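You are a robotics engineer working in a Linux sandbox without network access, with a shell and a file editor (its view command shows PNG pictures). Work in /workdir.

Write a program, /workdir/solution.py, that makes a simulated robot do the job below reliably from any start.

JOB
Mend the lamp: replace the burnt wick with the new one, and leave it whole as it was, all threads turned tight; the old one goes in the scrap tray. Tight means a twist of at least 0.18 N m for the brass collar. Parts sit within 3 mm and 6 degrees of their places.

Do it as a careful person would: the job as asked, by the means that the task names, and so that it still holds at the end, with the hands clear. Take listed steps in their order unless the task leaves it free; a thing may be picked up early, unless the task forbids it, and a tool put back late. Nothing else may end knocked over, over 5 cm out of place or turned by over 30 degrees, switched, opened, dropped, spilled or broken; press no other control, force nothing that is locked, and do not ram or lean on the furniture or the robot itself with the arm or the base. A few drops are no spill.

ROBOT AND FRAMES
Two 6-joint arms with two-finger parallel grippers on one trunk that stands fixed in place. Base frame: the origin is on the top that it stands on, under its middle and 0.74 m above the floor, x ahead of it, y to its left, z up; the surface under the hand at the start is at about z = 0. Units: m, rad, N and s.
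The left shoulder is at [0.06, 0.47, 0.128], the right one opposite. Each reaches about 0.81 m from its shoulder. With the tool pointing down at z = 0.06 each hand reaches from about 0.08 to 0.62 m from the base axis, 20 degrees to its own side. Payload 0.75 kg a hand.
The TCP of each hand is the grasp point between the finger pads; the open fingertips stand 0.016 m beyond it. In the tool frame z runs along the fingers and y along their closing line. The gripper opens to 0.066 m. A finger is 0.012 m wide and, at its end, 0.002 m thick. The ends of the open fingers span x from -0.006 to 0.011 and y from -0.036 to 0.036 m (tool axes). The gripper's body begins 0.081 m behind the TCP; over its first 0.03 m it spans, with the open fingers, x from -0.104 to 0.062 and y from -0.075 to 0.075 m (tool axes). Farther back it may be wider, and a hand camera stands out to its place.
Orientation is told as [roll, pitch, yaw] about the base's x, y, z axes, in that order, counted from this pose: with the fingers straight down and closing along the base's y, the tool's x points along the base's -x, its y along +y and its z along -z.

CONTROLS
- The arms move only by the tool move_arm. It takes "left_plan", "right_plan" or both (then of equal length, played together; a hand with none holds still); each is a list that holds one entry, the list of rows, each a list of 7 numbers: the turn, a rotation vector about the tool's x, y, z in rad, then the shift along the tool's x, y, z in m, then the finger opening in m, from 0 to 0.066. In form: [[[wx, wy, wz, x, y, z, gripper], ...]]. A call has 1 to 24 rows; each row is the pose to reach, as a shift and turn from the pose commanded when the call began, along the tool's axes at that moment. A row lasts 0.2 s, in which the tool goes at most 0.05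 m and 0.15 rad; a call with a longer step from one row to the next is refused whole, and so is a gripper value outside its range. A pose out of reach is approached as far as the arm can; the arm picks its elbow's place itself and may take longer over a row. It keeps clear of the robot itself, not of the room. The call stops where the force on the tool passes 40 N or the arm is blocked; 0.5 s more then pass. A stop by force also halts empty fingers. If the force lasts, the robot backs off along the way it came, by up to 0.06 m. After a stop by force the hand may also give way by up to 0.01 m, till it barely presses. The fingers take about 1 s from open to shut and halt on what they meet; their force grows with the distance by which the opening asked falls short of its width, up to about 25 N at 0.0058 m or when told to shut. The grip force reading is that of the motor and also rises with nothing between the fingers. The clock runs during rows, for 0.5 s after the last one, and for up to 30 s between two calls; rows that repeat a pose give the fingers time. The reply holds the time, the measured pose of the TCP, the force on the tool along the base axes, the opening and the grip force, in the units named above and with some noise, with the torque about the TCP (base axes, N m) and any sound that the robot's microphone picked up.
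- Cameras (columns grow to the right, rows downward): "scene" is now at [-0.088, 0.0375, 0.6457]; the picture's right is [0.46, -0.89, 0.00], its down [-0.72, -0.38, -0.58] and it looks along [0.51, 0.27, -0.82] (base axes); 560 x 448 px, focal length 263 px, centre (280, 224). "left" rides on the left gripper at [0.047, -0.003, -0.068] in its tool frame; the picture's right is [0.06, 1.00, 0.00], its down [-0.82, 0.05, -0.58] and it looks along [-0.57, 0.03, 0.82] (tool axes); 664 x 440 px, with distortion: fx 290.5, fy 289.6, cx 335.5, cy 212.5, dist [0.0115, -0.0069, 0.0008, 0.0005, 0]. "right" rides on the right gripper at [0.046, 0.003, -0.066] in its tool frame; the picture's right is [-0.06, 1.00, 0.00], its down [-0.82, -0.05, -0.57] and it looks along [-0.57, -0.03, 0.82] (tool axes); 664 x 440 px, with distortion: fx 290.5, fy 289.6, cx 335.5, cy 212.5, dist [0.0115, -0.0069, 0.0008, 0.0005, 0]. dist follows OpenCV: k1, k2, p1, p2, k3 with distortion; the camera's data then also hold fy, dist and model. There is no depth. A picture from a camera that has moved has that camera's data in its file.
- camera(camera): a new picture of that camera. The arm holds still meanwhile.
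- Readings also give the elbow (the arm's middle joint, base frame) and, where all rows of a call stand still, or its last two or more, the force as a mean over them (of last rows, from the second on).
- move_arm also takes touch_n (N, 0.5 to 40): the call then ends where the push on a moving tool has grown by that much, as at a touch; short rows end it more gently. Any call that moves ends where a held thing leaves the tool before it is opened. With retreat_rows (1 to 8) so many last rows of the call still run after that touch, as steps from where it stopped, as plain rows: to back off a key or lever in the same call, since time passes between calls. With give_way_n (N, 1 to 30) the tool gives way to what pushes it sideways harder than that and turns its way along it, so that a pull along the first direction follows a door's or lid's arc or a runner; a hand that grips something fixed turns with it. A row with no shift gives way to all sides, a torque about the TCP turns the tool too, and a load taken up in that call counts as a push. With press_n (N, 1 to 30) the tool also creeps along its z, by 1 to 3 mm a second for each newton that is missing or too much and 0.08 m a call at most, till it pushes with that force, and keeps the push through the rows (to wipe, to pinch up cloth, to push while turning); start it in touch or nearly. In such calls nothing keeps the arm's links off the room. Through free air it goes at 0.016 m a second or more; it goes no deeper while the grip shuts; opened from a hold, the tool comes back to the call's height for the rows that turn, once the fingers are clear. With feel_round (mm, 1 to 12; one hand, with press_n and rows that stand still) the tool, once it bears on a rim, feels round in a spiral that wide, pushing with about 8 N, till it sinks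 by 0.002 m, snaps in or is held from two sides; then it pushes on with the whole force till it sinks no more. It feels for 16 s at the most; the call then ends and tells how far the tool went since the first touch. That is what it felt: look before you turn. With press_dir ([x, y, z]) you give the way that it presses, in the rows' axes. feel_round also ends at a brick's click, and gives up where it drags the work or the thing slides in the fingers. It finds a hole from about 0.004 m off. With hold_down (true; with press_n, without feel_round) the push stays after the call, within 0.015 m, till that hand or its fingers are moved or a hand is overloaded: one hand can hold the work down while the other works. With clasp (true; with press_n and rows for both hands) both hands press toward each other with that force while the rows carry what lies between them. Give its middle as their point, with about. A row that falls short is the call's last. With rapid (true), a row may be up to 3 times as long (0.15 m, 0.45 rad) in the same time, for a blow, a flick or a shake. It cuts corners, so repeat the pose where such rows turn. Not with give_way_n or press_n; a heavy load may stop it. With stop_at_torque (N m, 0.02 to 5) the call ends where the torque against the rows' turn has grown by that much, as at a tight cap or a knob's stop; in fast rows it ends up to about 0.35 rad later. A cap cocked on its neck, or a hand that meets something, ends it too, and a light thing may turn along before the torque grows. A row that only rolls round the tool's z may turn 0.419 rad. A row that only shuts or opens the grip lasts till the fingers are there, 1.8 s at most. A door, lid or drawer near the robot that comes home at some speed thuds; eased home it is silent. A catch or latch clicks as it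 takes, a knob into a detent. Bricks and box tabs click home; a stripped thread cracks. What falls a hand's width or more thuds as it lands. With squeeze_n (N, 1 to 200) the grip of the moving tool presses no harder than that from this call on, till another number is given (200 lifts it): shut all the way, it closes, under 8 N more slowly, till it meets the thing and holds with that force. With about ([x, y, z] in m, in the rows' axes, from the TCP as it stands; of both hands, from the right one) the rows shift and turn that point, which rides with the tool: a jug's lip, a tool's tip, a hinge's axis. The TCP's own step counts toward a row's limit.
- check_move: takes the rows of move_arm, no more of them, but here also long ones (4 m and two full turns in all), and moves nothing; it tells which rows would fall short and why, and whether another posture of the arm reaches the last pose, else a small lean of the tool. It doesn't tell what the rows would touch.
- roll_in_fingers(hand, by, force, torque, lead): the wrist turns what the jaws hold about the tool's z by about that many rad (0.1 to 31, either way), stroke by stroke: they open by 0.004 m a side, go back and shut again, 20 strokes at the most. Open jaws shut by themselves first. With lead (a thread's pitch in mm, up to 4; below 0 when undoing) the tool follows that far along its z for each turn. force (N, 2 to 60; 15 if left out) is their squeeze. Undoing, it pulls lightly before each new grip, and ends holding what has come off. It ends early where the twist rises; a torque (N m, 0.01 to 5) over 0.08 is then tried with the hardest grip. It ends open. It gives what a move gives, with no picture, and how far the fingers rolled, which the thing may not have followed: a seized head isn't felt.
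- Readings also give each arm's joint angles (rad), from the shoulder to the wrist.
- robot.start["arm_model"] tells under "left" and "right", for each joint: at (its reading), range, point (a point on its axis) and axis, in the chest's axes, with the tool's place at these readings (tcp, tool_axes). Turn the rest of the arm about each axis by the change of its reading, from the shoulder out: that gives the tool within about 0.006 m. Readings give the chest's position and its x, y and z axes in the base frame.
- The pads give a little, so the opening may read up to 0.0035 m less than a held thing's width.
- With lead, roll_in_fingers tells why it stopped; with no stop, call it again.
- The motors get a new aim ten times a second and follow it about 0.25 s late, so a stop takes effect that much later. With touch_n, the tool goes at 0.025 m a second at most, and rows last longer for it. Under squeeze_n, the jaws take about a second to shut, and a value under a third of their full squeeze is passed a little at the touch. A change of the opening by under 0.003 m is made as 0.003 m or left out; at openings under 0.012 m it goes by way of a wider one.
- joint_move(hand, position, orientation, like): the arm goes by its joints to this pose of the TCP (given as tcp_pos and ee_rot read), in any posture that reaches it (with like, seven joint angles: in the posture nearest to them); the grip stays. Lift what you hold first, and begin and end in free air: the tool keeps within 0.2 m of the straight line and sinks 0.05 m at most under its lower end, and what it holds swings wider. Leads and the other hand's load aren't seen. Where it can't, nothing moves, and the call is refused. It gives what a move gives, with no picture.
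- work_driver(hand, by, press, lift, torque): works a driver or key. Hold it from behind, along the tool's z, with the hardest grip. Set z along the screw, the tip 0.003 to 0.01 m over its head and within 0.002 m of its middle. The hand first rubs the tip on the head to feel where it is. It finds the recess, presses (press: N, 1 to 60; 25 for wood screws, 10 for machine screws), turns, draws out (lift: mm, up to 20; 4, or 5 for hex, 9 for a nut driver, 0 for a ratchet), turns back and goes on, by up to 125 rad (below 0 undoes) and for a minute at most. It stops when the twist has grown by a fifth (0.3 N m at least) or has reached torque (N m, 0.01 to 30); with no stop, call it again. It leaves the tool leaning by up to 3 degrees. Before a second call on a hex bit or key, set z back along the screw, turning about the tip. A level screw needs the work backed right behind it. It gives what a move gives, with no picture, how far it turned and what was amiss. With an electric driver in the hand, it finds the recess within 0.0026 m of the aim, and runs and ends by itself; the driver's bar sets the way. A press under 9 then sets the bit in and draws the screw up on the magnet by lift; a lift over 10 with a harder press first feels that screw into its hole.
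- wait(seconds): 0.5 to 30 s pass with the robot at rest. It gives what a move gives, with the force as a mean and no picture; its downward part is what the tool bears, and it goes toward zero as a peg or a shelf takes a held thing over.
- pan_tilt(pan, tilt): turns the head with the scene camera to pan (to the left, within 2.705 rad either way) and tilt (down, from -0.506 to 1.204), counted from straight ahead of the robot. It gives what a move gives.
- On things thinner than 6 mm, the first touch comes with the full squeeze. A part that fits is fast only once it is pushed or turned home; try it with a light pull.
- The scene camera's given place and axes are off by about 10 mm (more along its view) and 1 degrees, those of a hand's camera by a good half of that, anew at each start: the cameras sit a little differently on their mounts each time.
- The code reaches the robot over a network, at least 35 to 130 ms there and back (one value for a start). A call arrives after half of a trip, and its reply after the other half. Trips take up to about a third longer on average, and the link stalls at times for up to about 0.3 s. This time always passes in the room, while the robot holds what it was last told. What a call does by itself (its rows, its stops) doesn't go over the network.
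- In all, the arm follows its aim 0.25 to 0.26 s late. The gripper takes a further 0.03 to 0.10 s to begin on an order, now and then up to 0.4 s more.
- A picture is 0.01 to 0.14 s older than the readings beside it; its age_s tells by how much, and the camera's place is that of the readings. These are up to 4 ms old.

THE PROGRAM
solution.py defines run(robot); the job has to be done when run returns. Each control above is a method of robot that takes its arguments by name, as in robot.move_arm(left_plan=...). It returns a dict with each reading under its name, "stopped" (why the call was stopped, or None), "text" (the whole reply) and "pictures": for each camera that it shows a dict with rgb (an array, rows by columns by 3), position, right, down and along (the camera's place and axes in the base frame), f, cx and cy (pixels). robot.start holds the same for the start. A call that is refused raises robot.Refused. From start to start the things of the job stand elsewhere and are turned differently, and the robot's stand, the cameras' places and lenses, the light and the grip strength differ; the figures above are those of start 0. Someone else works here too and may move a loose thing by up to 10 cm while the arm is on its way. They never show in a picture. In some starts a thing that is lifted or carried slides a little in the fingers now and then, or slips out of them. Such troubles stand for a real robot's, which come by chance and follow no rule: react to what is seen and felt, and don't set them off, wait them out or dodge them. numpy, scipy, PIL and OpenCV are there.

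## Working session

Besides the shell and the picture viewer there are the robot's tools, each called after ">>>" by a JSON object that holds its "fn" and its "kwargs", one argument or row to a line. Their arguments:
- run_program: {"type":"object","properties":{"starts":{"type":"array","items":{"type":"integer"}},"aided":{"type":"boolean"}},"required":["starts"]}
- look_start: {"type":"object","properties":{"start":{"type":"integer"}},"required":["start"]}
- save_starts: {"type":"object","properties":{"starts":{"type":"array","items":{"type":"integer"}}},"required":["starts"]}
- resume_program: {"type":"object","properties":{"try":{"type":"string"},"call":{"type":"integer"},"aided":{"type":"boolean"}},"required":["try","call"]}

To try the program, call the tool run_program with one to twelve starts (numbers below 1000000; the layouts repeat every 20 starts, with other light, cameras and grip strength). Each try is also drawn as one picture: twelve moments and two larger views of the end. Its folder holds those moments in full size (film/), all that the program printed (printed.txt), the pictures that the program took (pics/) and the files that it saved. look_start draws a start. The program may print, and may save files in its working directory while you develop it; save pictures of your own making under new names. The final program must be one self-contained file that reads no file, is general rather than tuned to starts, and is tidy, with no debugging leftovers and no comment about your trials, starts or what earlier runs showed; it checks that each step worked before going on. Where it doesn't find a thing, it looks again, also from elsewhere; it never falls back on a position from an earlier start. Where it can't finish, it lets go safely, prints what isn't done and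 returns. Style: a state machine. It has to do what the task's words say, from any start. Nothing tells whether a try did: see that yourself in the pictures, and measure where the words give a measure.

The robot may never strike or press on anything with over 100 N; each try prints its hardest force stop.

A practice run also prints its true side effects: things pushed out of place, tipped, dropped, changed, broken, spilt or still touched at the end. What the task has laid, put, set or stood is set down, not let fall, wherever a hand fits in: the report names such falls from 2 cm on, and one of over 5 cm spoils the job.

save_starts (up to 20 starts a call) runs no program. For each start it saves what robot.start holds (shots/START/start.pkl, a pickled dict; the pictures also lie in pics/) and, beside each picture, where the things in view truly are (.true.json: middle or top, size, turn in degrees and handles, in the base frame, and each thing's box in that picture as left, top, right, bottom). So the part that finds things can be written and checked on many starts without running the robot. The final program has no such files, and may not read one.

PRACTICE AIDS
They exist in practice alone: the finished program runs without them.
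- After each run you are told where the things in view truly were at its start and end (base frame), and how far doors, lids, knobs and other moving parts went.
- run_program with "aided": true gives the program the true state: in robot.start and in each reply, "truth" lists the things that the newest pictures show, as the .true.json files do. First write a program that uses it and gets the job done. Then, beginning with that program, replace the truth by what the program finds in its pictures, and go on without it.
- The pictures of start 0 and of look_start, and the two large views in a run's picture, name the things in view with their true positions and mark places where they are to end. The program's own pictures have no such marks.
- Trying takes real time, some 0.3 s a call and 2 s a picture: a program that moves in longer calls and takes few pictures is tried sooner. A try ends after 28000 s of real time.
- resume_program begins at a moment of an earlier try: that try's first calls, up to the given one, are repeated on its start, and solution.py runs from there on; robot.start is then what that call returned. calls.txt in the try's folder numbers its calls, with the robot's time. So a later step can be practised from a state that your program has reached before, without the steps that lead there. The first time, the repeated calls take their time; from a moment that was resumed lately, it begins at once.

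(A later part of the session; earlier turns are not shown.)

```bash
cd /workdir && sed -n 1,560p solution.py
```

```text
"""Replace an oil lamp's burnt wick.

Chimney, cone and collar are taken off and stood on the table, the burnt wick is set in the
scrap tray, and the lamp is built up again round the new wick. The parts are found by fitting
their outlines to pictures; the same fits correct the arms' readings. Mender holds the states.
"""

from itertools import product

import cv2
import numpy as np
from scipy.spatial.transform import Rotation

UP = np.array([0.0, 0.0, 1.0])


# ---------------------------------------------------------------- geometry

def unit(v):
    return v / (np.linalg.norm(v, axis=-1, keepdims=True) + 1e-12)


def turn(vector):
    return Rotation.from_rotvec(vector).as_matrix()


def turn_of(matrix):
    return Rotation.from_matrix(matrix).as_rotvec()


def swing(a, b):
    """The shortest turn that takes direction a to direction b."""
    a, b = unit(a), unit(b)
    normal = np.cross(a, b)
    if np.linalg.norm(normal) < 1e-9 and a @ b < 0:
        return turn(np.pi * unit(np.cross(a, [a[1] + 0.3, a[2] + 0.5, a[0]])))
    return turn(unit(normal) * np.arctan2(np.linalg.norm(normal), a @ b))


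def angle(a, b):
    return float(np.arccos(np.clip(unit(a) @ unit(b), -1, 1)))


class Pose:
    """A rigid motion: a turn R, then a shift p."""

    def __init__(self, R=np.eye(3), p=(0, 0, 0)):
        self.R, self.p = np.array(R, float), np.array(p, float)

    def __matmul__(self, other):
        return Pose(self.R @ other.R, self.R @ other.p + self.p)

    def __call__(self, points):
        return np.asarray(points) @ self.R.T + self.p

    @property
    def inv(self):
        return Pose(self.R.T, -self.R.T @ self.p)

    @property
    def axis(self):
        return self.R[:, 2]

    def shifted(self, by):
        return Pose(self.R, self.p + by)

    def turned(self, R, about):
        return Pose(R @ self.R, R @ (self.p - about) + about)


# ------------------------------------------------------------------ shapes

# What tells the inside of an outline from its outside, as weights on L*a*b*.
NONE, ANY, DARK, RED, YELLOW = range(5)
CUES = np.array([[0, 0, 0], [0, 0, 0], [-1, 0, 0], [0.2, 1.6, 0.4], [0, 0, 1.6]], np.float32)


class Turned:
    """A turned part. Its profile runs outward and up: radius and height in mm,
    the cue of an outline there, and the cue of a crease that shows on the face."""

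    def __init__(self, profile, clear=False):
        rows = np.array([tuple(row) + (NONE,) * (4 - len(row)) for row in profile], float)
        self.rz, self.cue, self.crease = rows[:, :2] / 1000, rows[:, 2].astype(int), rows[:, 3].astype(int)
        self.clear = clear
        run = np.roll(self.rz, -1, 0) - self.rz
        self.normal = unit(np.c_[run[:, 1], -run[:, 0]])
        self.radius, self.height = self.rz.max(0)
        a = np.linspace(0, 2 * np.pi, 16, endpoint=False)
        self.hull = np.vstack([np.c_[r * np.cos(a), r * np.sin(a), np.full(16, z)] for r, z in self.rz])
        grid = np.zeros((int(self.height * 4000) + 3, int(self.radius * 4000) + 3), np.uint8)
        cv2.fillPoly(grid, [np.int32(np.round(self.rz * 4000)) + [0, 1]], 1)
        self.grid = cv2.erode(grid, np.ones((3, 3), np.uint8)).astype(bool)

    def all_round(self):
        """The same part with all of its outlines, to be seen from any side."""
        cue = np.where((self.cue == NONE) & (self.rz[:, 0] > 0), ANY, self.cue)
        return Turned(np.c_[self.rz * 1000, cue, self.crease], self.clear)

    def edges(self, eye, step):
        """Rows of point, tangent, outward normal and cue for the edges that face the eye."""
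        rho, bearing, h = np.hypot(eye[0], eye[1]) + 1e-9, np.arctan2(eye[1], eye[0]), eye[2]
        rows = []
        for i, (r, z) in enumerate(self.rz):
            if not (self.cue[i] or self.crease[i]):
                continue
            before, after = self.normal[i - 1], self.normal[i]
            count = max(12, int(2 * np.pi * r / step))
            a = (np.arange(count) + 0.5) * 2 * np.pi / count
            faces = [n[0] * (rho * np.cos(a) - r) + n[1] * (h - z) > 0 for n in (before, after)]
            outline = (faces[0] != faces[1]) & (before[0] * after[1] > before[1] * after[0])
            cue = np.where(outline, self.cue[i], self.crease[i] * (faces[0] & faces[1]))
            c, s, one = np.cos(a + bearing), np.sin(a + bearing), np.ones(count)
            n = before + after
            rows.append(np.c_[r * c, r * s, z * one, -s, c, 0 * one, n[0] * c, n[0] * s, n[1] * one, cue][cue > 0])
            j = (i + 1) % len(self.rz)
            if not (self.cue[i] and self.cue[j]) or after[0] < 1e-3:
                continue
            cosine = (r + after[1] * (z - h) / after[0]) / rho
            if abs(cosine) >= 1:
                continue
            for a in bearing + np.arccos(cosine) * np.array([1, -1]):
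                lift = np.array([[np.cos(a), np.sin(a), 0], [0, 0, 1]])
                start, run = self.rz[i] @ lift, (self.rz[j] - self.rz[i]) @ lift
                count = int(round(np.linalg.norm(np.cross(run, unit(eye - start))) / step))
                share = (np.arange(count) + 0.5) / max(count, 1)
                rest = np.r_[unit(run), after @ lift, self.cue[i]]
                rows.append(np.c_[start + np.outer(share, run), np.tile(rest, (count, 1))])
        return np.vstack(rows) if rows else np.zeros((0, 10))

    def hides(self, points, eye):
        """Which of the points lie behind this part, seen from the eye."""
        t = np.r_[np.arange(0.0015, 0.02, 0.00075), np.arange(0.02, 0.2, 0.0015)]
        ray = points[:, None] + unit(eye - points)[:, None] * t[:, None]
        r = (np.hypot(ray[..., 0], ray[..., 1]) * 4000 + 0.5).astype(int)
        z = np.floor(ray[..., 2] * 4000 + 1.5).astype(int)
        near = (r < self.grid.shape[1]) & (z >= 0) & (z < self.grid.shape[0])
        near &= t < np.linalg.norm(eye - points, axis=1)[:, None]
        return (near & self.grid[z * near, r * near]).any(1)


class Stack:
    """Turned parts on one axis, each at its height. Screens only hide what lies behind them."""

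    def __init__(self, *layers, screens=()):
        self.layers, self.screens = layers, tuple(screens)
        self.radius = max(part.radius for part, _ in layers)
        self.height = max(part.height + z for part, z in layers)
        self.clear = all(part.clear for part, _ in layers)

    def edges(self, eye, step):
        rows = [part.edges(eye - z * UP, step) for part, z in self.layers]
        for block, (_, z) in zip(rows, self.layers):
            block[:, 2] += z
        rows = np.vstack(rows)
        for part, z in self.screens + (() if self.clear else self.layers):
            rows = rows[~part.hides(rows[:, :3] - z * UP, eye - z * UP)]
        return rows


class Lines:
    """Straight edges, each as start, end, outward normal (mm) and cue."""

    height, clear = 0.0, False

    def __init__(self, lines):
        self.lines = [(np.array(a) / 1000, np.array(b) / 1000, n, cue) for a, b, n, cue in lines]

    def edges(self, eye, step):
        rows = []
        for a, b, normal, cue in self.lines:
            count = max(3, int(np.linalg.norm(b - a) / step))
            share = (np.arange(count) + 0.5) / count
            rows.append(np.c_[a + np.outer(share, b - a), np.tile(np.r_[unit(b - a), normal, cue], (count, 1))])
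        return np.vstack(rows)


# ---------------------------------------------------------------- pictures

class Picture:
    """One picture. Points are given in the camera's axes (right, down, along)."""

    def __init__(self, data):
        self.rgb = np.ascontiguousarray(data["rgb"], np.uint8)
        self.size = np.array(self.rgb.shape[1::-1])
        self.f = np.array([data["f"], data.get("fy", data["f"])], float)
        self.centre = np.array([data["cx"], data["cy"]], float)
        self.dist = np.array(data.get("dist", np.zeros(5)), float)
        u, _, v = np.linalg.svd(np.array([data["right"], data["down"], data["along"]], float).T)
        self.pose = Pose(u @ v, data["position"])
        lab = cv2.cvtColor(self.rgb.astype(np.float32) / 255, cv2.COLOR_RGB2Lab)
        self.lab = cv2.GaussianBlur(lab, (0, 0), 0.7)
        self.free = np.ones(self.rgb.shape[:2], np.uint8)
        self.slot = None

    def pixels(self, points):
        depth = np.maximum(points[..., 2], 1e-3)
        x, y = points[..., 0] / depth, points[..., 1] / depth
        k1, k2, p1, p2, k3 = self.dist
        r2 = np.minimum(x * x + y * y, 3.0)
        radial = 1 + r2 * (k1 + r2 * (k2 + r2 * k3))
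        return self.centre + self.f * np.stack([x * radial + 2 * p1 * x * y + p2 * (r2 + 2 * x * x),
                                                y * radial + 2 * p2 * x * y + p1 * (r2 + 2 * y * y)], -1)

    def rays(self, pixels):
        K = np.array([[self.f[0], 0, self.centre[0]], [0, self.f[1], self.centre[1]], [0, 0, 1]])
        flat = cv2.undistortPoints(np.asarray(pixels, float).reshape(-1, 1, 2), K, self.dist).reshape(-1, 2)
        return np.c_[flat, np.ones(len(flat))]

    def sample(self, pixels, image=None):
        at = pixels.astype(np.float32)
        return cv2.remap(self.lab if image is None else image, at[..., 0], at[..., 1], cv2.INTER_LINEAR,
                         borderMode=cv2.BORDER_REPLICATE)

    def frames(self, pixels):
        return ((pixels > 3) & (pixels < self.size - 4)).all(-1)

    def shows(self, pixels):
        at = np.clip(np.round(pixels), 0, self.size - 1).astype(int)
        return self.frames(pixels) & (self.free[at[..., 1], at[..., 0]] > 0)

    def cover(self, points, margin=3):
        """Leave out what lies behind the convex hull of these points."""
        hull = cv2.convexHull(np.int32(np.clip(self.pixels(points), -3000, 3000)))
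        cv2.fillConvexPoly(self.free, hull, 0)
        cv2.polylines(self.free, [hull], True, 0, 2 * margin)

    def trace(self, model, pose, spacing=3.0, masked=True):
        """The model's visible edges: points, pixels, outward normals and cues."""
        eye = pose.inv.p
        distance = max(np.linalg.norm(eye - UP * model.height / 2), 0.05)
        rows = model.edges(eye, spacing * distance / self.f[0])
        points = pose(rows[:, :3])
        at = self.pixels(points)
        along = unit(self.pixels(points + 1e-4 * rows[:, 3:6] @ pose.R.T) - at)
        normal = np.c_[along[:, 1], -along[:, 0]]
        outward = ((self.pixels(points + 1e-4 * rows[:, 6:9] @ pose.R.T) - at) * normal).sum(1)
        normal *= np.where(outward < 0, -1, 1)[:, None]
        keep = self.shows(at) if masked else self.frames(at)
        if self.slot:
            tool, gap = self.slot
            inside = tool.inv(points)
            keep |= (np.abs(inside[:, 1]) < gap / 2) & (inside[:, 2] < 0.016) & self.frames(at)
        keep &= points[:, 2] > 0.01
        return points[keep], at[keep], normal[keep], rows[keep, 9].astype(int)

    def snap(self, at, normal, cue, reach):
        """Offset along the normal to the likeliest edge near each pixel, and its contrast."""
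        t = np.arange(-2 * reach - 2, 2 * reach + 2.01, 0.5)
        line = at[:, None] + normal[:, None] * t[:, None]
        side = 1.2 * np.c_[-normal[:, 1], normal[:, 0]][:, None]
        colour = (self.sample(line - side) + self.sample(line) + self.sample(line + side)) / 3
        fall, t = colour[:, :-2] - colour[:, 2:], t[1:-1]
        contrast = np.linalg.norm(fall, axis=2)
        signed = np.einsum("ntc,nc->nt", fall, CUES[cue])
        contrast = np.where((cue == ANY)[:, None], contrast, np.clip(2 * signed, 0, contrast))
        peak = (contrast[:, 1:-1] >= contrast[:, :-2]) & (contrast[:, 1:-1] > contrast[:, 2:])
        merit = peak * np.sqrt(contrast[:, 1:-1]) * np.exp(-0.5 * (t[1:-1] / reach) ** 2)
        best, row = merit.argmax(1) + 1, np.arange(len(at))
        a, b, c = (contrast[row, best + k] for k in (-1, 0, 1))
        found = merit.max(1) > 0
        return (t[best] + 0.25 * (a - c) / np.minimum(a - 2 * b + c, -1e-6)) * found, b * found


class Fit:
    """A model's pose in a picture. Support is the share of its edges that the picture bears out."""

    def __init__(self, pose, support=0.0, count=0, strain=0.0):
        self.pose, self.support, self.count = pose, support, count
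        self.merit = support * min(1.0, count / 40) - 0.01 * strain
        self.evidence = (self.merit - 0.3) * count  # for weighing poses that show more or fewer edges


def refine(picture, model, pose, guess, pivot, shift, tilt, reaches=(3, 2, 1.5, 1, 1)):
    """Draw the model's edges onto the picture's. The guess holds it softly: its pivot to
    within shift and its turn to within tilt, each one number or one for each of its axes."""
    axes = np.kron(np.eye(2), guess.R)
    stiffness = axes / np.r_[np.ones(3) * tilt, np.ones(3) * shift] ** 2 @ axes.T

    def strayed():
        return np.r_[turn_of(pose.R @ guess.R.T), pose(pivot) - guess(pivot)]

    for reach in reaches + (None,):
        points, at, normal, cue = picture.trace(model, pose)
        if len(at) < 12:
            return Fit(pose)
        offset, contrast = picture.snap(at, normal, cue, reach or 1)
        trust = contrast ** 2 / (contrast ** 2 + (1.5 if model.clear else 4))
        if reach is None:
            support = float(np.mean(trust * np.exp(-0.5 * (offset / 0.7) ** 2)))
            return Fit(pose, support, len(at), float(strayed() @ stiffness @ strayed()))
        slope = normal * picture.f / points[:, 2:]
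        slope = np.c_[slope, -(slope * points[:, :2]).sum(1) / points[:, 2]]
        J = np.c_[np.cross(points - pose(pivot), slope), slope]
        x, away = np.zeros(6), strayed()
        for _ in range(6):
            weight = trust / (1 + ((offset - J @ x) / (0.5 * reach)) ** 2) / reach ** 2
            x = np.linalg.solve(J.T @ (J * weight[:, None]) + stiffness, J.T @ (weight * offset) - stiffness @ away)
        pose = pose.turned(turn(x[:3]), pose(pivot)).shifted(x[3:])


def edge_maps(picture, aim, focal, half):
    """Look along aim with a new focal length and rate, for every cue and each of
    16 directions, how well an edge of that kind shows at each pixel."""
    u = np.arange(-half, half + 1) / focal
    rays = np.stack(np.broadcast_arrays(u[None, :], u[:, None], 1.0), -1)
    at = picture.pixels(rays @ aim.T)
    smooth = cv2.GaussianBlur(picture.lab, (0, 0), max(0.3, 0.55 * picture.f[0] / focal))
    colour = picture.sample(at, smooth)
    gx, gy = (cv2.Sobel(colour, cv2.CV_32F, k, 1 - k) / 8 for k in (1, 0))
    total = (gx * gx + gy * gy).sum(2) + 4
    shown = picture.shows(at)
    maps = np.zeros((len(CUES), 16) + total.shape, np.float32)
    for k in range(16):
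        fall = -(np.float32(np.cos(k * np.pi / 8)) * gx + np.float32(np.sin(k * np.pi / 8)) * gy)
        energy = (fall * fall).sum(2)
        rating = np.clip(4 * energy / (total - 3.99) - 3, 0, 1) * energy / total
        for cue in range(1, len(CUES)):
            sign = 1 if cue == ANY else np.clip(2 * (fall @ CUES[cue]) / np.sqrt(energy + 1e-6), 0, 1)
            maps[cue, k] = np.where(shown, rating * sign, 0.25)
        maps[:, k] = [0.5 * (m + cv2.dilate(m, np.ones((3, 3), np.uint8))) for m in maps[:, k]]
    return maps


def template(points, normal, cue, aim, most):
    """Some of the traced edge points, with their directions in the maps that look along aim."""
    pick = np.linspace(0, len(points) - 1, min(len(points), most)).astype(int)
    flat = points[pick] @ aim
    along = np.c_[-normal[pick, 1], normal[pick, 0], np.zeros(len(pick))] @ aim
    along = along[:, :2] - flat[:, :2] / flat[:, 2:] * along[:, 2:]
    return points[pick], np.round(np.arctan2(-along[:, 0], along[:, 1]) * 8 / np.pi).astype(int) % 16, cue[pick]


def locate(picture, model, guess, shift, tilt):
    """Find a turned model near a guess of its pose. Along and about its own axes, the
    guess may be off by about shift (m) and tilt (rad)."""
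    shift, tilt, pivot = np.ones(3) * shift, np.ones(3) * tilt, UP * model.height / 2
    middle = guess(pivot)
    distance = np.linalg.norm(middle)
    points, _, normal, cue = picture.trace(model, guess, 2.0)
    if len(points) < 12:
        return Fit(guess)
    aim = swing(UP, middle)
    spreads = np.linalg.norm(aim.T @ guess.R * shift, axis=1)
    flat = points @ aim
    span = np.abs(flat[:, :2] / flat[:, 2:]).max()
    focal = min(picture.f[0] * 0.8, 45 / span)
    window = int(np.clip(2.5 * spreads[:2].max() / distance * focal, 3, 60))
    half = int(1.5 * span * focal) + window + 6
    maps = np.lib.stride_tricks.sliding_window_view(edge_maps(picture, aim, focal, half), (2 * window + 1,) * 2, (2, 3))
    points, heading, cue = template(points, normal, cue, aim, 140)
    arms = points - middle

    def steps(extent, per_pixel):
        count = min(int(extent / per_pixel / 1.5 + 0.5), 6)
        return np.linspace(-extent, extent, 2 * count + 1) if count else [0.0]

    lever = np.percentile(np.abs(arms @ aim[:, 2]), 90) + 1e-3
    u = np.arange(-window, window + 1) / focal
    rays = np.stack(np.broadcast_arrays(u[None, :], u[:, None], 1.0), -1) @ aim.T
    trials = []
    for depth in steps(2.5 * spreads[2], distance / focal / span):
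        penalty = (((rays * (distance + depth) - middle) @ guess.R / np.maximum(shift, 0.0015)) ** 2).sum(2)
        for a, b in product(*(steps(2 * extent, distance / focal / lever) for extent in tilt[:2])):
            lean = turn(guess.R @ [a, b, 0])
            seen = arms @ lean.T @ aim + UP * (distance + depth)
            at = np.round(seen[:, :2] / np.maximum(seen[:, 2:], 0.01) * focal).astype(int)
            at = np.clip(at + half - window, 0, 2 * (half - window))
            score = maps[cue, heading, at[:, 1], at[:, 0]].mean(0)
            score -= 0.004 * (penalty + (a / tilt[0]) ** 2 + (b / tilt[1]) ** 2)
            best = np.unravel_index(score.argmax(), score.shape)
            trials.append((score[best], lean, depth, rays[best]))
    trials.sort(key=lambda trial: -trial[0])
    starts, fits = [], []
    for _, lean, depth, ray in trials[:60]:
        pose = guess.turned(lean, middle).shifted(aim[:, 2] * depth).turned(swing(middle, ray), np.zeros(3))
        marks = picture.pixels(pose(np.array([[0, 0, 0], [0, 0, model.height], [model.radius, 0, pivot[2]]])))
        if len(starts) < 4 and all(np.abs(marks - other).max() > 3 for other in starts):
            starts.append(marks)
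            fits.append(refine(picture, model, pose, guess, pivot, shift, tilt))
    fits.append(refine(picture, model, guess, guess, pivot, shift, tilt))
    best = max(fits, key=lambda fit: fit.merit).pose
    for lean in 0.03 * np.array([[1, 0, 0], [-1, 0, 0], [0, 1, 0], [0, -1, 0]]):
        pose = best.turned(turn(best.R @ lean), best(pivot))
        fits.append(refine(picture, model, pose, guess, pivot, shift, tilt, (2, 1.5, 1, 1)))
    return max(fits, key=lambda fit: fit.merit)


def search(picture, camera, model, rests, centre, radius):
    """Fits of a thing that rests on the table, in one of the given ways, within
    radius of centre. The best comes first."""
    view, size = camera.inv, max(model.height, 2 * model.radius)
    distance = np.linalg.norm(view(centre))
    focal = min(picture.f[0], 50 * distance / size)
    aim = swing(UP, view(centre))
    half = int(min(focal * (1.3 * radius + size) / distance, 1.1 * focal))
    maps = edge_maps(picture, aim, focal, half)
    cell = 0.14 * distance
    u = np.arange(-cell / 2, cell / 2, 1.2 * distance / focal)
    shifts = np.stack(np.meshgrid(u, u, [0]), -1).reshape(-1, 3) @ view.R.T
    u = cell * np.arange(-int(radius / cell + 0.5), int(radius / cell + 0.5) + 1)
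    trials = []
    for offset in np.stack(np.meshgrid(u, u, [0]), -1).reshape(-1, 3):
        if np.linalg.norm(offset) > radius + cell / 2:
            continue
        for rest in rests:
            pose = view @ rest.shifted(centre * [1, 1, 0] + offset)
            points, _, normal, cue = picture.trace(model, pose, 2.0, masked=False)
            if len(points) < 12:
                continue
            points, heading, cue = template(points, normal, cue, aim, 60)
            seen = (points + shifts[:, None]) @ aim
            at = np.clip(np.round(seen[..., :2] / np.maximum(seen[..., 2:], 0.01) * focal) + half, 0, 2 * half)
            score = maps[cue, heading, at[..., 1].astype(int), at[..., 0].astype(int)].mean(1)
            trials.append((score.max(), pose.shifted(shifts[score.argmax()])))
    trials.sort(key=lambda trial: -trial[0])
    pivot, starts = UP * model.height / 2, []
    for _, pose in trials[:80]:
        if len(starts) < 8 and all(np.linalg.norm(pose(pivot) - other(pivot)) > size / 3
                                   or angle(pose.axis, other.axis) > 1 for other in starts):
            starts.append(pose)
    fits = [refine(picture, model, pose, pose, pivot, 0.02 * distance, 0.06, (2, 1.5, 1, 1)) for pose in starts]
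    return sorted(fits, key=lambda fit: -fit.merit)


def plan_view(picture, camera, centre, radius, height, image=None):
    """The picture laid onto a level plane in 3 mm cells: their places, colours and whether they show."""
    u = np.arange(-radius, radius, 0.003)
    places = np.stack(np.broadcast_arrays(centre[0] + u[:, None], centre[1] + u[None, :], height), -1)
    seen = camera.inv(places)
    at = picture.pixels(seen)
    return places, picture.sample(at, image), picture.shows(at) & (seen[..., 2] > 0.3 * np.linalg.norm(seen, axis=2))


def find_red(picture, camera, centre, radius):
    """The middle of the patch, much redder than the table, that is most like the scrap tray in size and shape."""
    light = np.log(cv2.GaussianBlur(np.float32(picture.rgb), (0, 0), 0.7) + 5)
    places, redness, shown = plan_view(picture, camera, centre, radius, 0.015, light[..., 0] - light[..., 1])
    redness, best = redness - np.median(redness[shown]), (0.0, None)
    for least in (0.25, 0.4, 0.55, 0.7, 0.9):
        red = cv2.morphologyEx((shown & (redness > least)).astype(np.uint8), cv2.MORPH_CLOSE, np.ones((5, 5), np.uint8))
        count, labels = cv2.connectedComponents(cv2.morphologyEx(red, cv2.MORPH_OPEN, np.ones((3, 3), np.uint8)))
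        for patch in (places[labels == label][:, :2] for label in range(1, count)):
            middle, size, _ = cv2.minAreaRect(np.float32(patch * 1000))
            filled = 9 * len(patch) / ((size[0] + 3) * (size[1] + 3))
            likeness = filled - 0.5 - np.abs(np.sort(size) / [110, 150] - 1).sum()
            if likeness > best[0]:
                best = (likeness, np.r_[middle, 0] / 1000)
    return best[1]


def find_specks(picture, camera, centre, radius):
    """The places of the small patches that stand out from the bare table."""
    places, colour, shown = plan_view(picture, camera, centre, radius, 0.015)
    colour = (colour - np.median(colour[shown], 0)) * [0.5, 1, 1]
    ground = cv2.medianBlur(np.uint8(np.clip(128 + 4 * colour, 0, 255)), 51) / 4 - 32
    contrast, specks = shown * np.linalg.norm(cv2.blur(colour - ground, (2, 2)), axis=2), []
    for least in (3.5, 5, 8):
        odd = cv2.morphologyEx((contrast > least).astype(np.uint8), cv2.MORPH_CLOSE, np.ones((3, 3), np.uint8))
        count, labels = cv2.connectedComponents(cv2.morphologyEx(odd, cv2.MORPH_OPEN, np.ones((4, 4), np.uint8)))
        specks += [places[patch].mean(0) for patch in (labels == label for label in range(1, count))
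                   if 30 < patch.sum() < 1200 and np.linalg.norm(ground[patch].mean(0)) < 7]
    return specks


# ------------------------------------------------------- the lamp and hands

BASE = Turned([(0, 0, NONE), (66, 0, DARK), (66, 6.5, DARK), (40, 12, NONE), (14, 22, NONE), (14, 34, NONE),
               (29.8, 37.4, RED), (41.9, 44.9, RED), (47.2, 50.8, RED), (51, 60.3, RED), (49.9, 66, RED),
               (46.1, 74.6, RED), (41.4, 80.1, RED), (18, 86, YELLOW), (18, 98, YELLOW), (17.2, 100, YELLOW),
               (11.1, 100, ANY, ANY), (11, 70, NONE), (0, 70, NONE)])
COLLAR = Turned([(19, 0, NONE), (23, 0, NONE), (23, 13, NONE), (27, 14.6, YELLOW), (28.4, 15.9, YELLOW),
                 (26.6, 17, NONE), (27.5, 28, YELLOW), (26.5, 28, ANY, ANY), (24.7, 25.8, ANY), (24.7, 16, NONE, ANY),
                 (12.5, 16, NONE, ANY), (12, 19, NONE), (11, 21, NONE), (8.8, 20.8, ANY, ANY), (8.8, 13, NONE),
                 (19, 13, NONE)])
CONE = Turned([(0, 0, NONE), (17.5, 0, ANY), (17.5, 24.5, ANY, ANY), (11, 35, ANY), (8.9, 35, ANY, ANY), (8, 30, NONE),
               (0, 30, NONE)])
CHIMNEY = Turned([(22, 0, NONE), (24, 0, NONE), (23.7, 14, ANY), (28.3, 38.4, ANY), (29, 54.8, ANY), (26.3, 64.5, ANY),
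                  (17.4, 91.7, ANY), (18.6, 135, ANY, ANY), (16.4, 135, ANY, ANY), (15.4, 92, NONE), (27, 53, NONE),
                  (22, 14, NONE)], clear=True)
NEW_WICK, OLD_WICK = (
    Turned([(0, 0, NONE), (7.4, 0, YELLOW), (8.5, 2.2, YELLOW), (8.5, 28, YELLOW), (16, 28.5, ANY), (16, 31, ANY, ANY),
            (7.5, 31, cue), (7.5, 60, cue, ANY), (6.2, 60, cue), (6.2, 66.5, cue), (4.9, 68, cue), (0, 68, NONE)])
    for cue in (ANY, DARK))


def finger_edges(gap):
    """The straight edges of both fingers in the tool's axes."""
    lines = []
    for side in (-1, 1):
        y = side * gap * 500
        lines += [((6.5, y, 16), (-3.1, y, 16), (0, -side, 1), DARK),
                  ((-3.1, y, 16), (-14.6, y, -52), (-1, -side, 0), DARK),
                  ((7.6, y + side, 14.1), (19.2, y + side * 13.1, -31.9), (1, side, 0), DARK)]
    return Lines(lines)


def finger_blocks(gap):
    """Convex blocks that make up both fingers, as corner points in the tool's axes."""
    blade = [(7, 0, 16), (-3.1, 0, 16), (7, 1, 16), (22, 0, -44), (22, 16, -44), (-16, 0, -60), (-16, 16, -44)]
    knuckle = [(x, y, z) for x, z in ((22, -42), (28, -48), (30.5, -55), (28, -62), (-16, -60)) for y in (0, 30)]
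    return [(np.array(block) / 1000 + [0, gap / 2, 0]) * [1, side, 1] for block in (blade, knuckle) for side in (-1, 1)]


def find_fingers(picture, guess, gap):
    """Where the tool truly lies in the axes of its camera."""
    model = finger_edges(gap)
    light = cv2.GaussianBlur(np.log(picture.lab[..., 0] + 10), (0, 0), 2.5)
    slope = np.dstack([cv2.Sobel(light, cv2.CV_32F, k, 1 - k) for k in (1, 0)]) / 8
    slope /= np.linalg.norm(slope, axis=2, keepdims=True) + 0.04
    points, _, normal, _ = picture.trace(model, guess, 6)
    across, deep = np.arange(-0.015, 0.0151, 0.001), np.arange(-0.022, 0.0221, 0.002)
    shifts = np.stack(np.meshgrid(across, across, deep), -1).reshape(-1, 3)
    score = (picture.sample(picture.pixels(points + shifts[:, None]), slope) * normal).sum(2).mean(1)
    return refine(picture, model, guess.shifted(shifts[score.argmax()]), guess, np.zeros(3), 0.006, 0.012,
                  (4, 3, 2, 1.5, 1, 1))


# -------------------------------------------------------------------- arms

TOOL_DOWN = np.diag([-1.0, 1.0, -1.0])


def tool_pose(reply, side):
    return Pose(Rotation.from_euler("xyz", reply[side + "_ee_rot"]).as_matrix() @ TOOL_DOWN, reply[side + "_tcp_pos"])


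def twist(start, end):
    """The shift and turn, in base axes, that take one pose to another."""
    return np.r_[end.p - start.p, turn_of(end.R @ start.R.T)]


def twisted(pose, by):
    return Pose(turn(by[3:]) @ pose.R, pose.p + by[:3])


class Chain:
    """The joints of one arm."""

    def __init__(self, start, side):
        model = start["arm_model"][side]
        chest = Pose(np.array(start["chest axes"], float).T, start["chest position"])
        self.used = [i for i, axis in enumerate(model["axis"]) if np.any(axis)]
        self.rest = np.array(model["at"])[self.used]
        self.limits = np.array(model["range"])[self.used]
        self.points = chest(np.array(model["point"])[self.used])
        self.axes = unit(np.array(model["axis"])[self.used]) @ chest.R.T
        u, _, v = np.linalg.svd(np.array(model["tool_axes"]).T)
        self.tool = chest @ Pose(u @ v, model["tcp"])
        self.shoulder = self.points[1]

    def forward(self, angles):
        """The tool's pose, its Jacobian and the joints' places."""
        carried, points, axes = Pose(), [], []
        for point, axis, by in zip(self.points, self.axes, angles - self.rest):
            points.append(carried(point))
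            axes.append(carried.R @ axis)
            carried = carried.turned(turn(axes[-1] * by), points[-1])
        tool = carried @ self.tool
        return tool, np.r_[np.cross(axes, tool.p - np.array(points)).T, np.array(axes).T], np.array(points)
```

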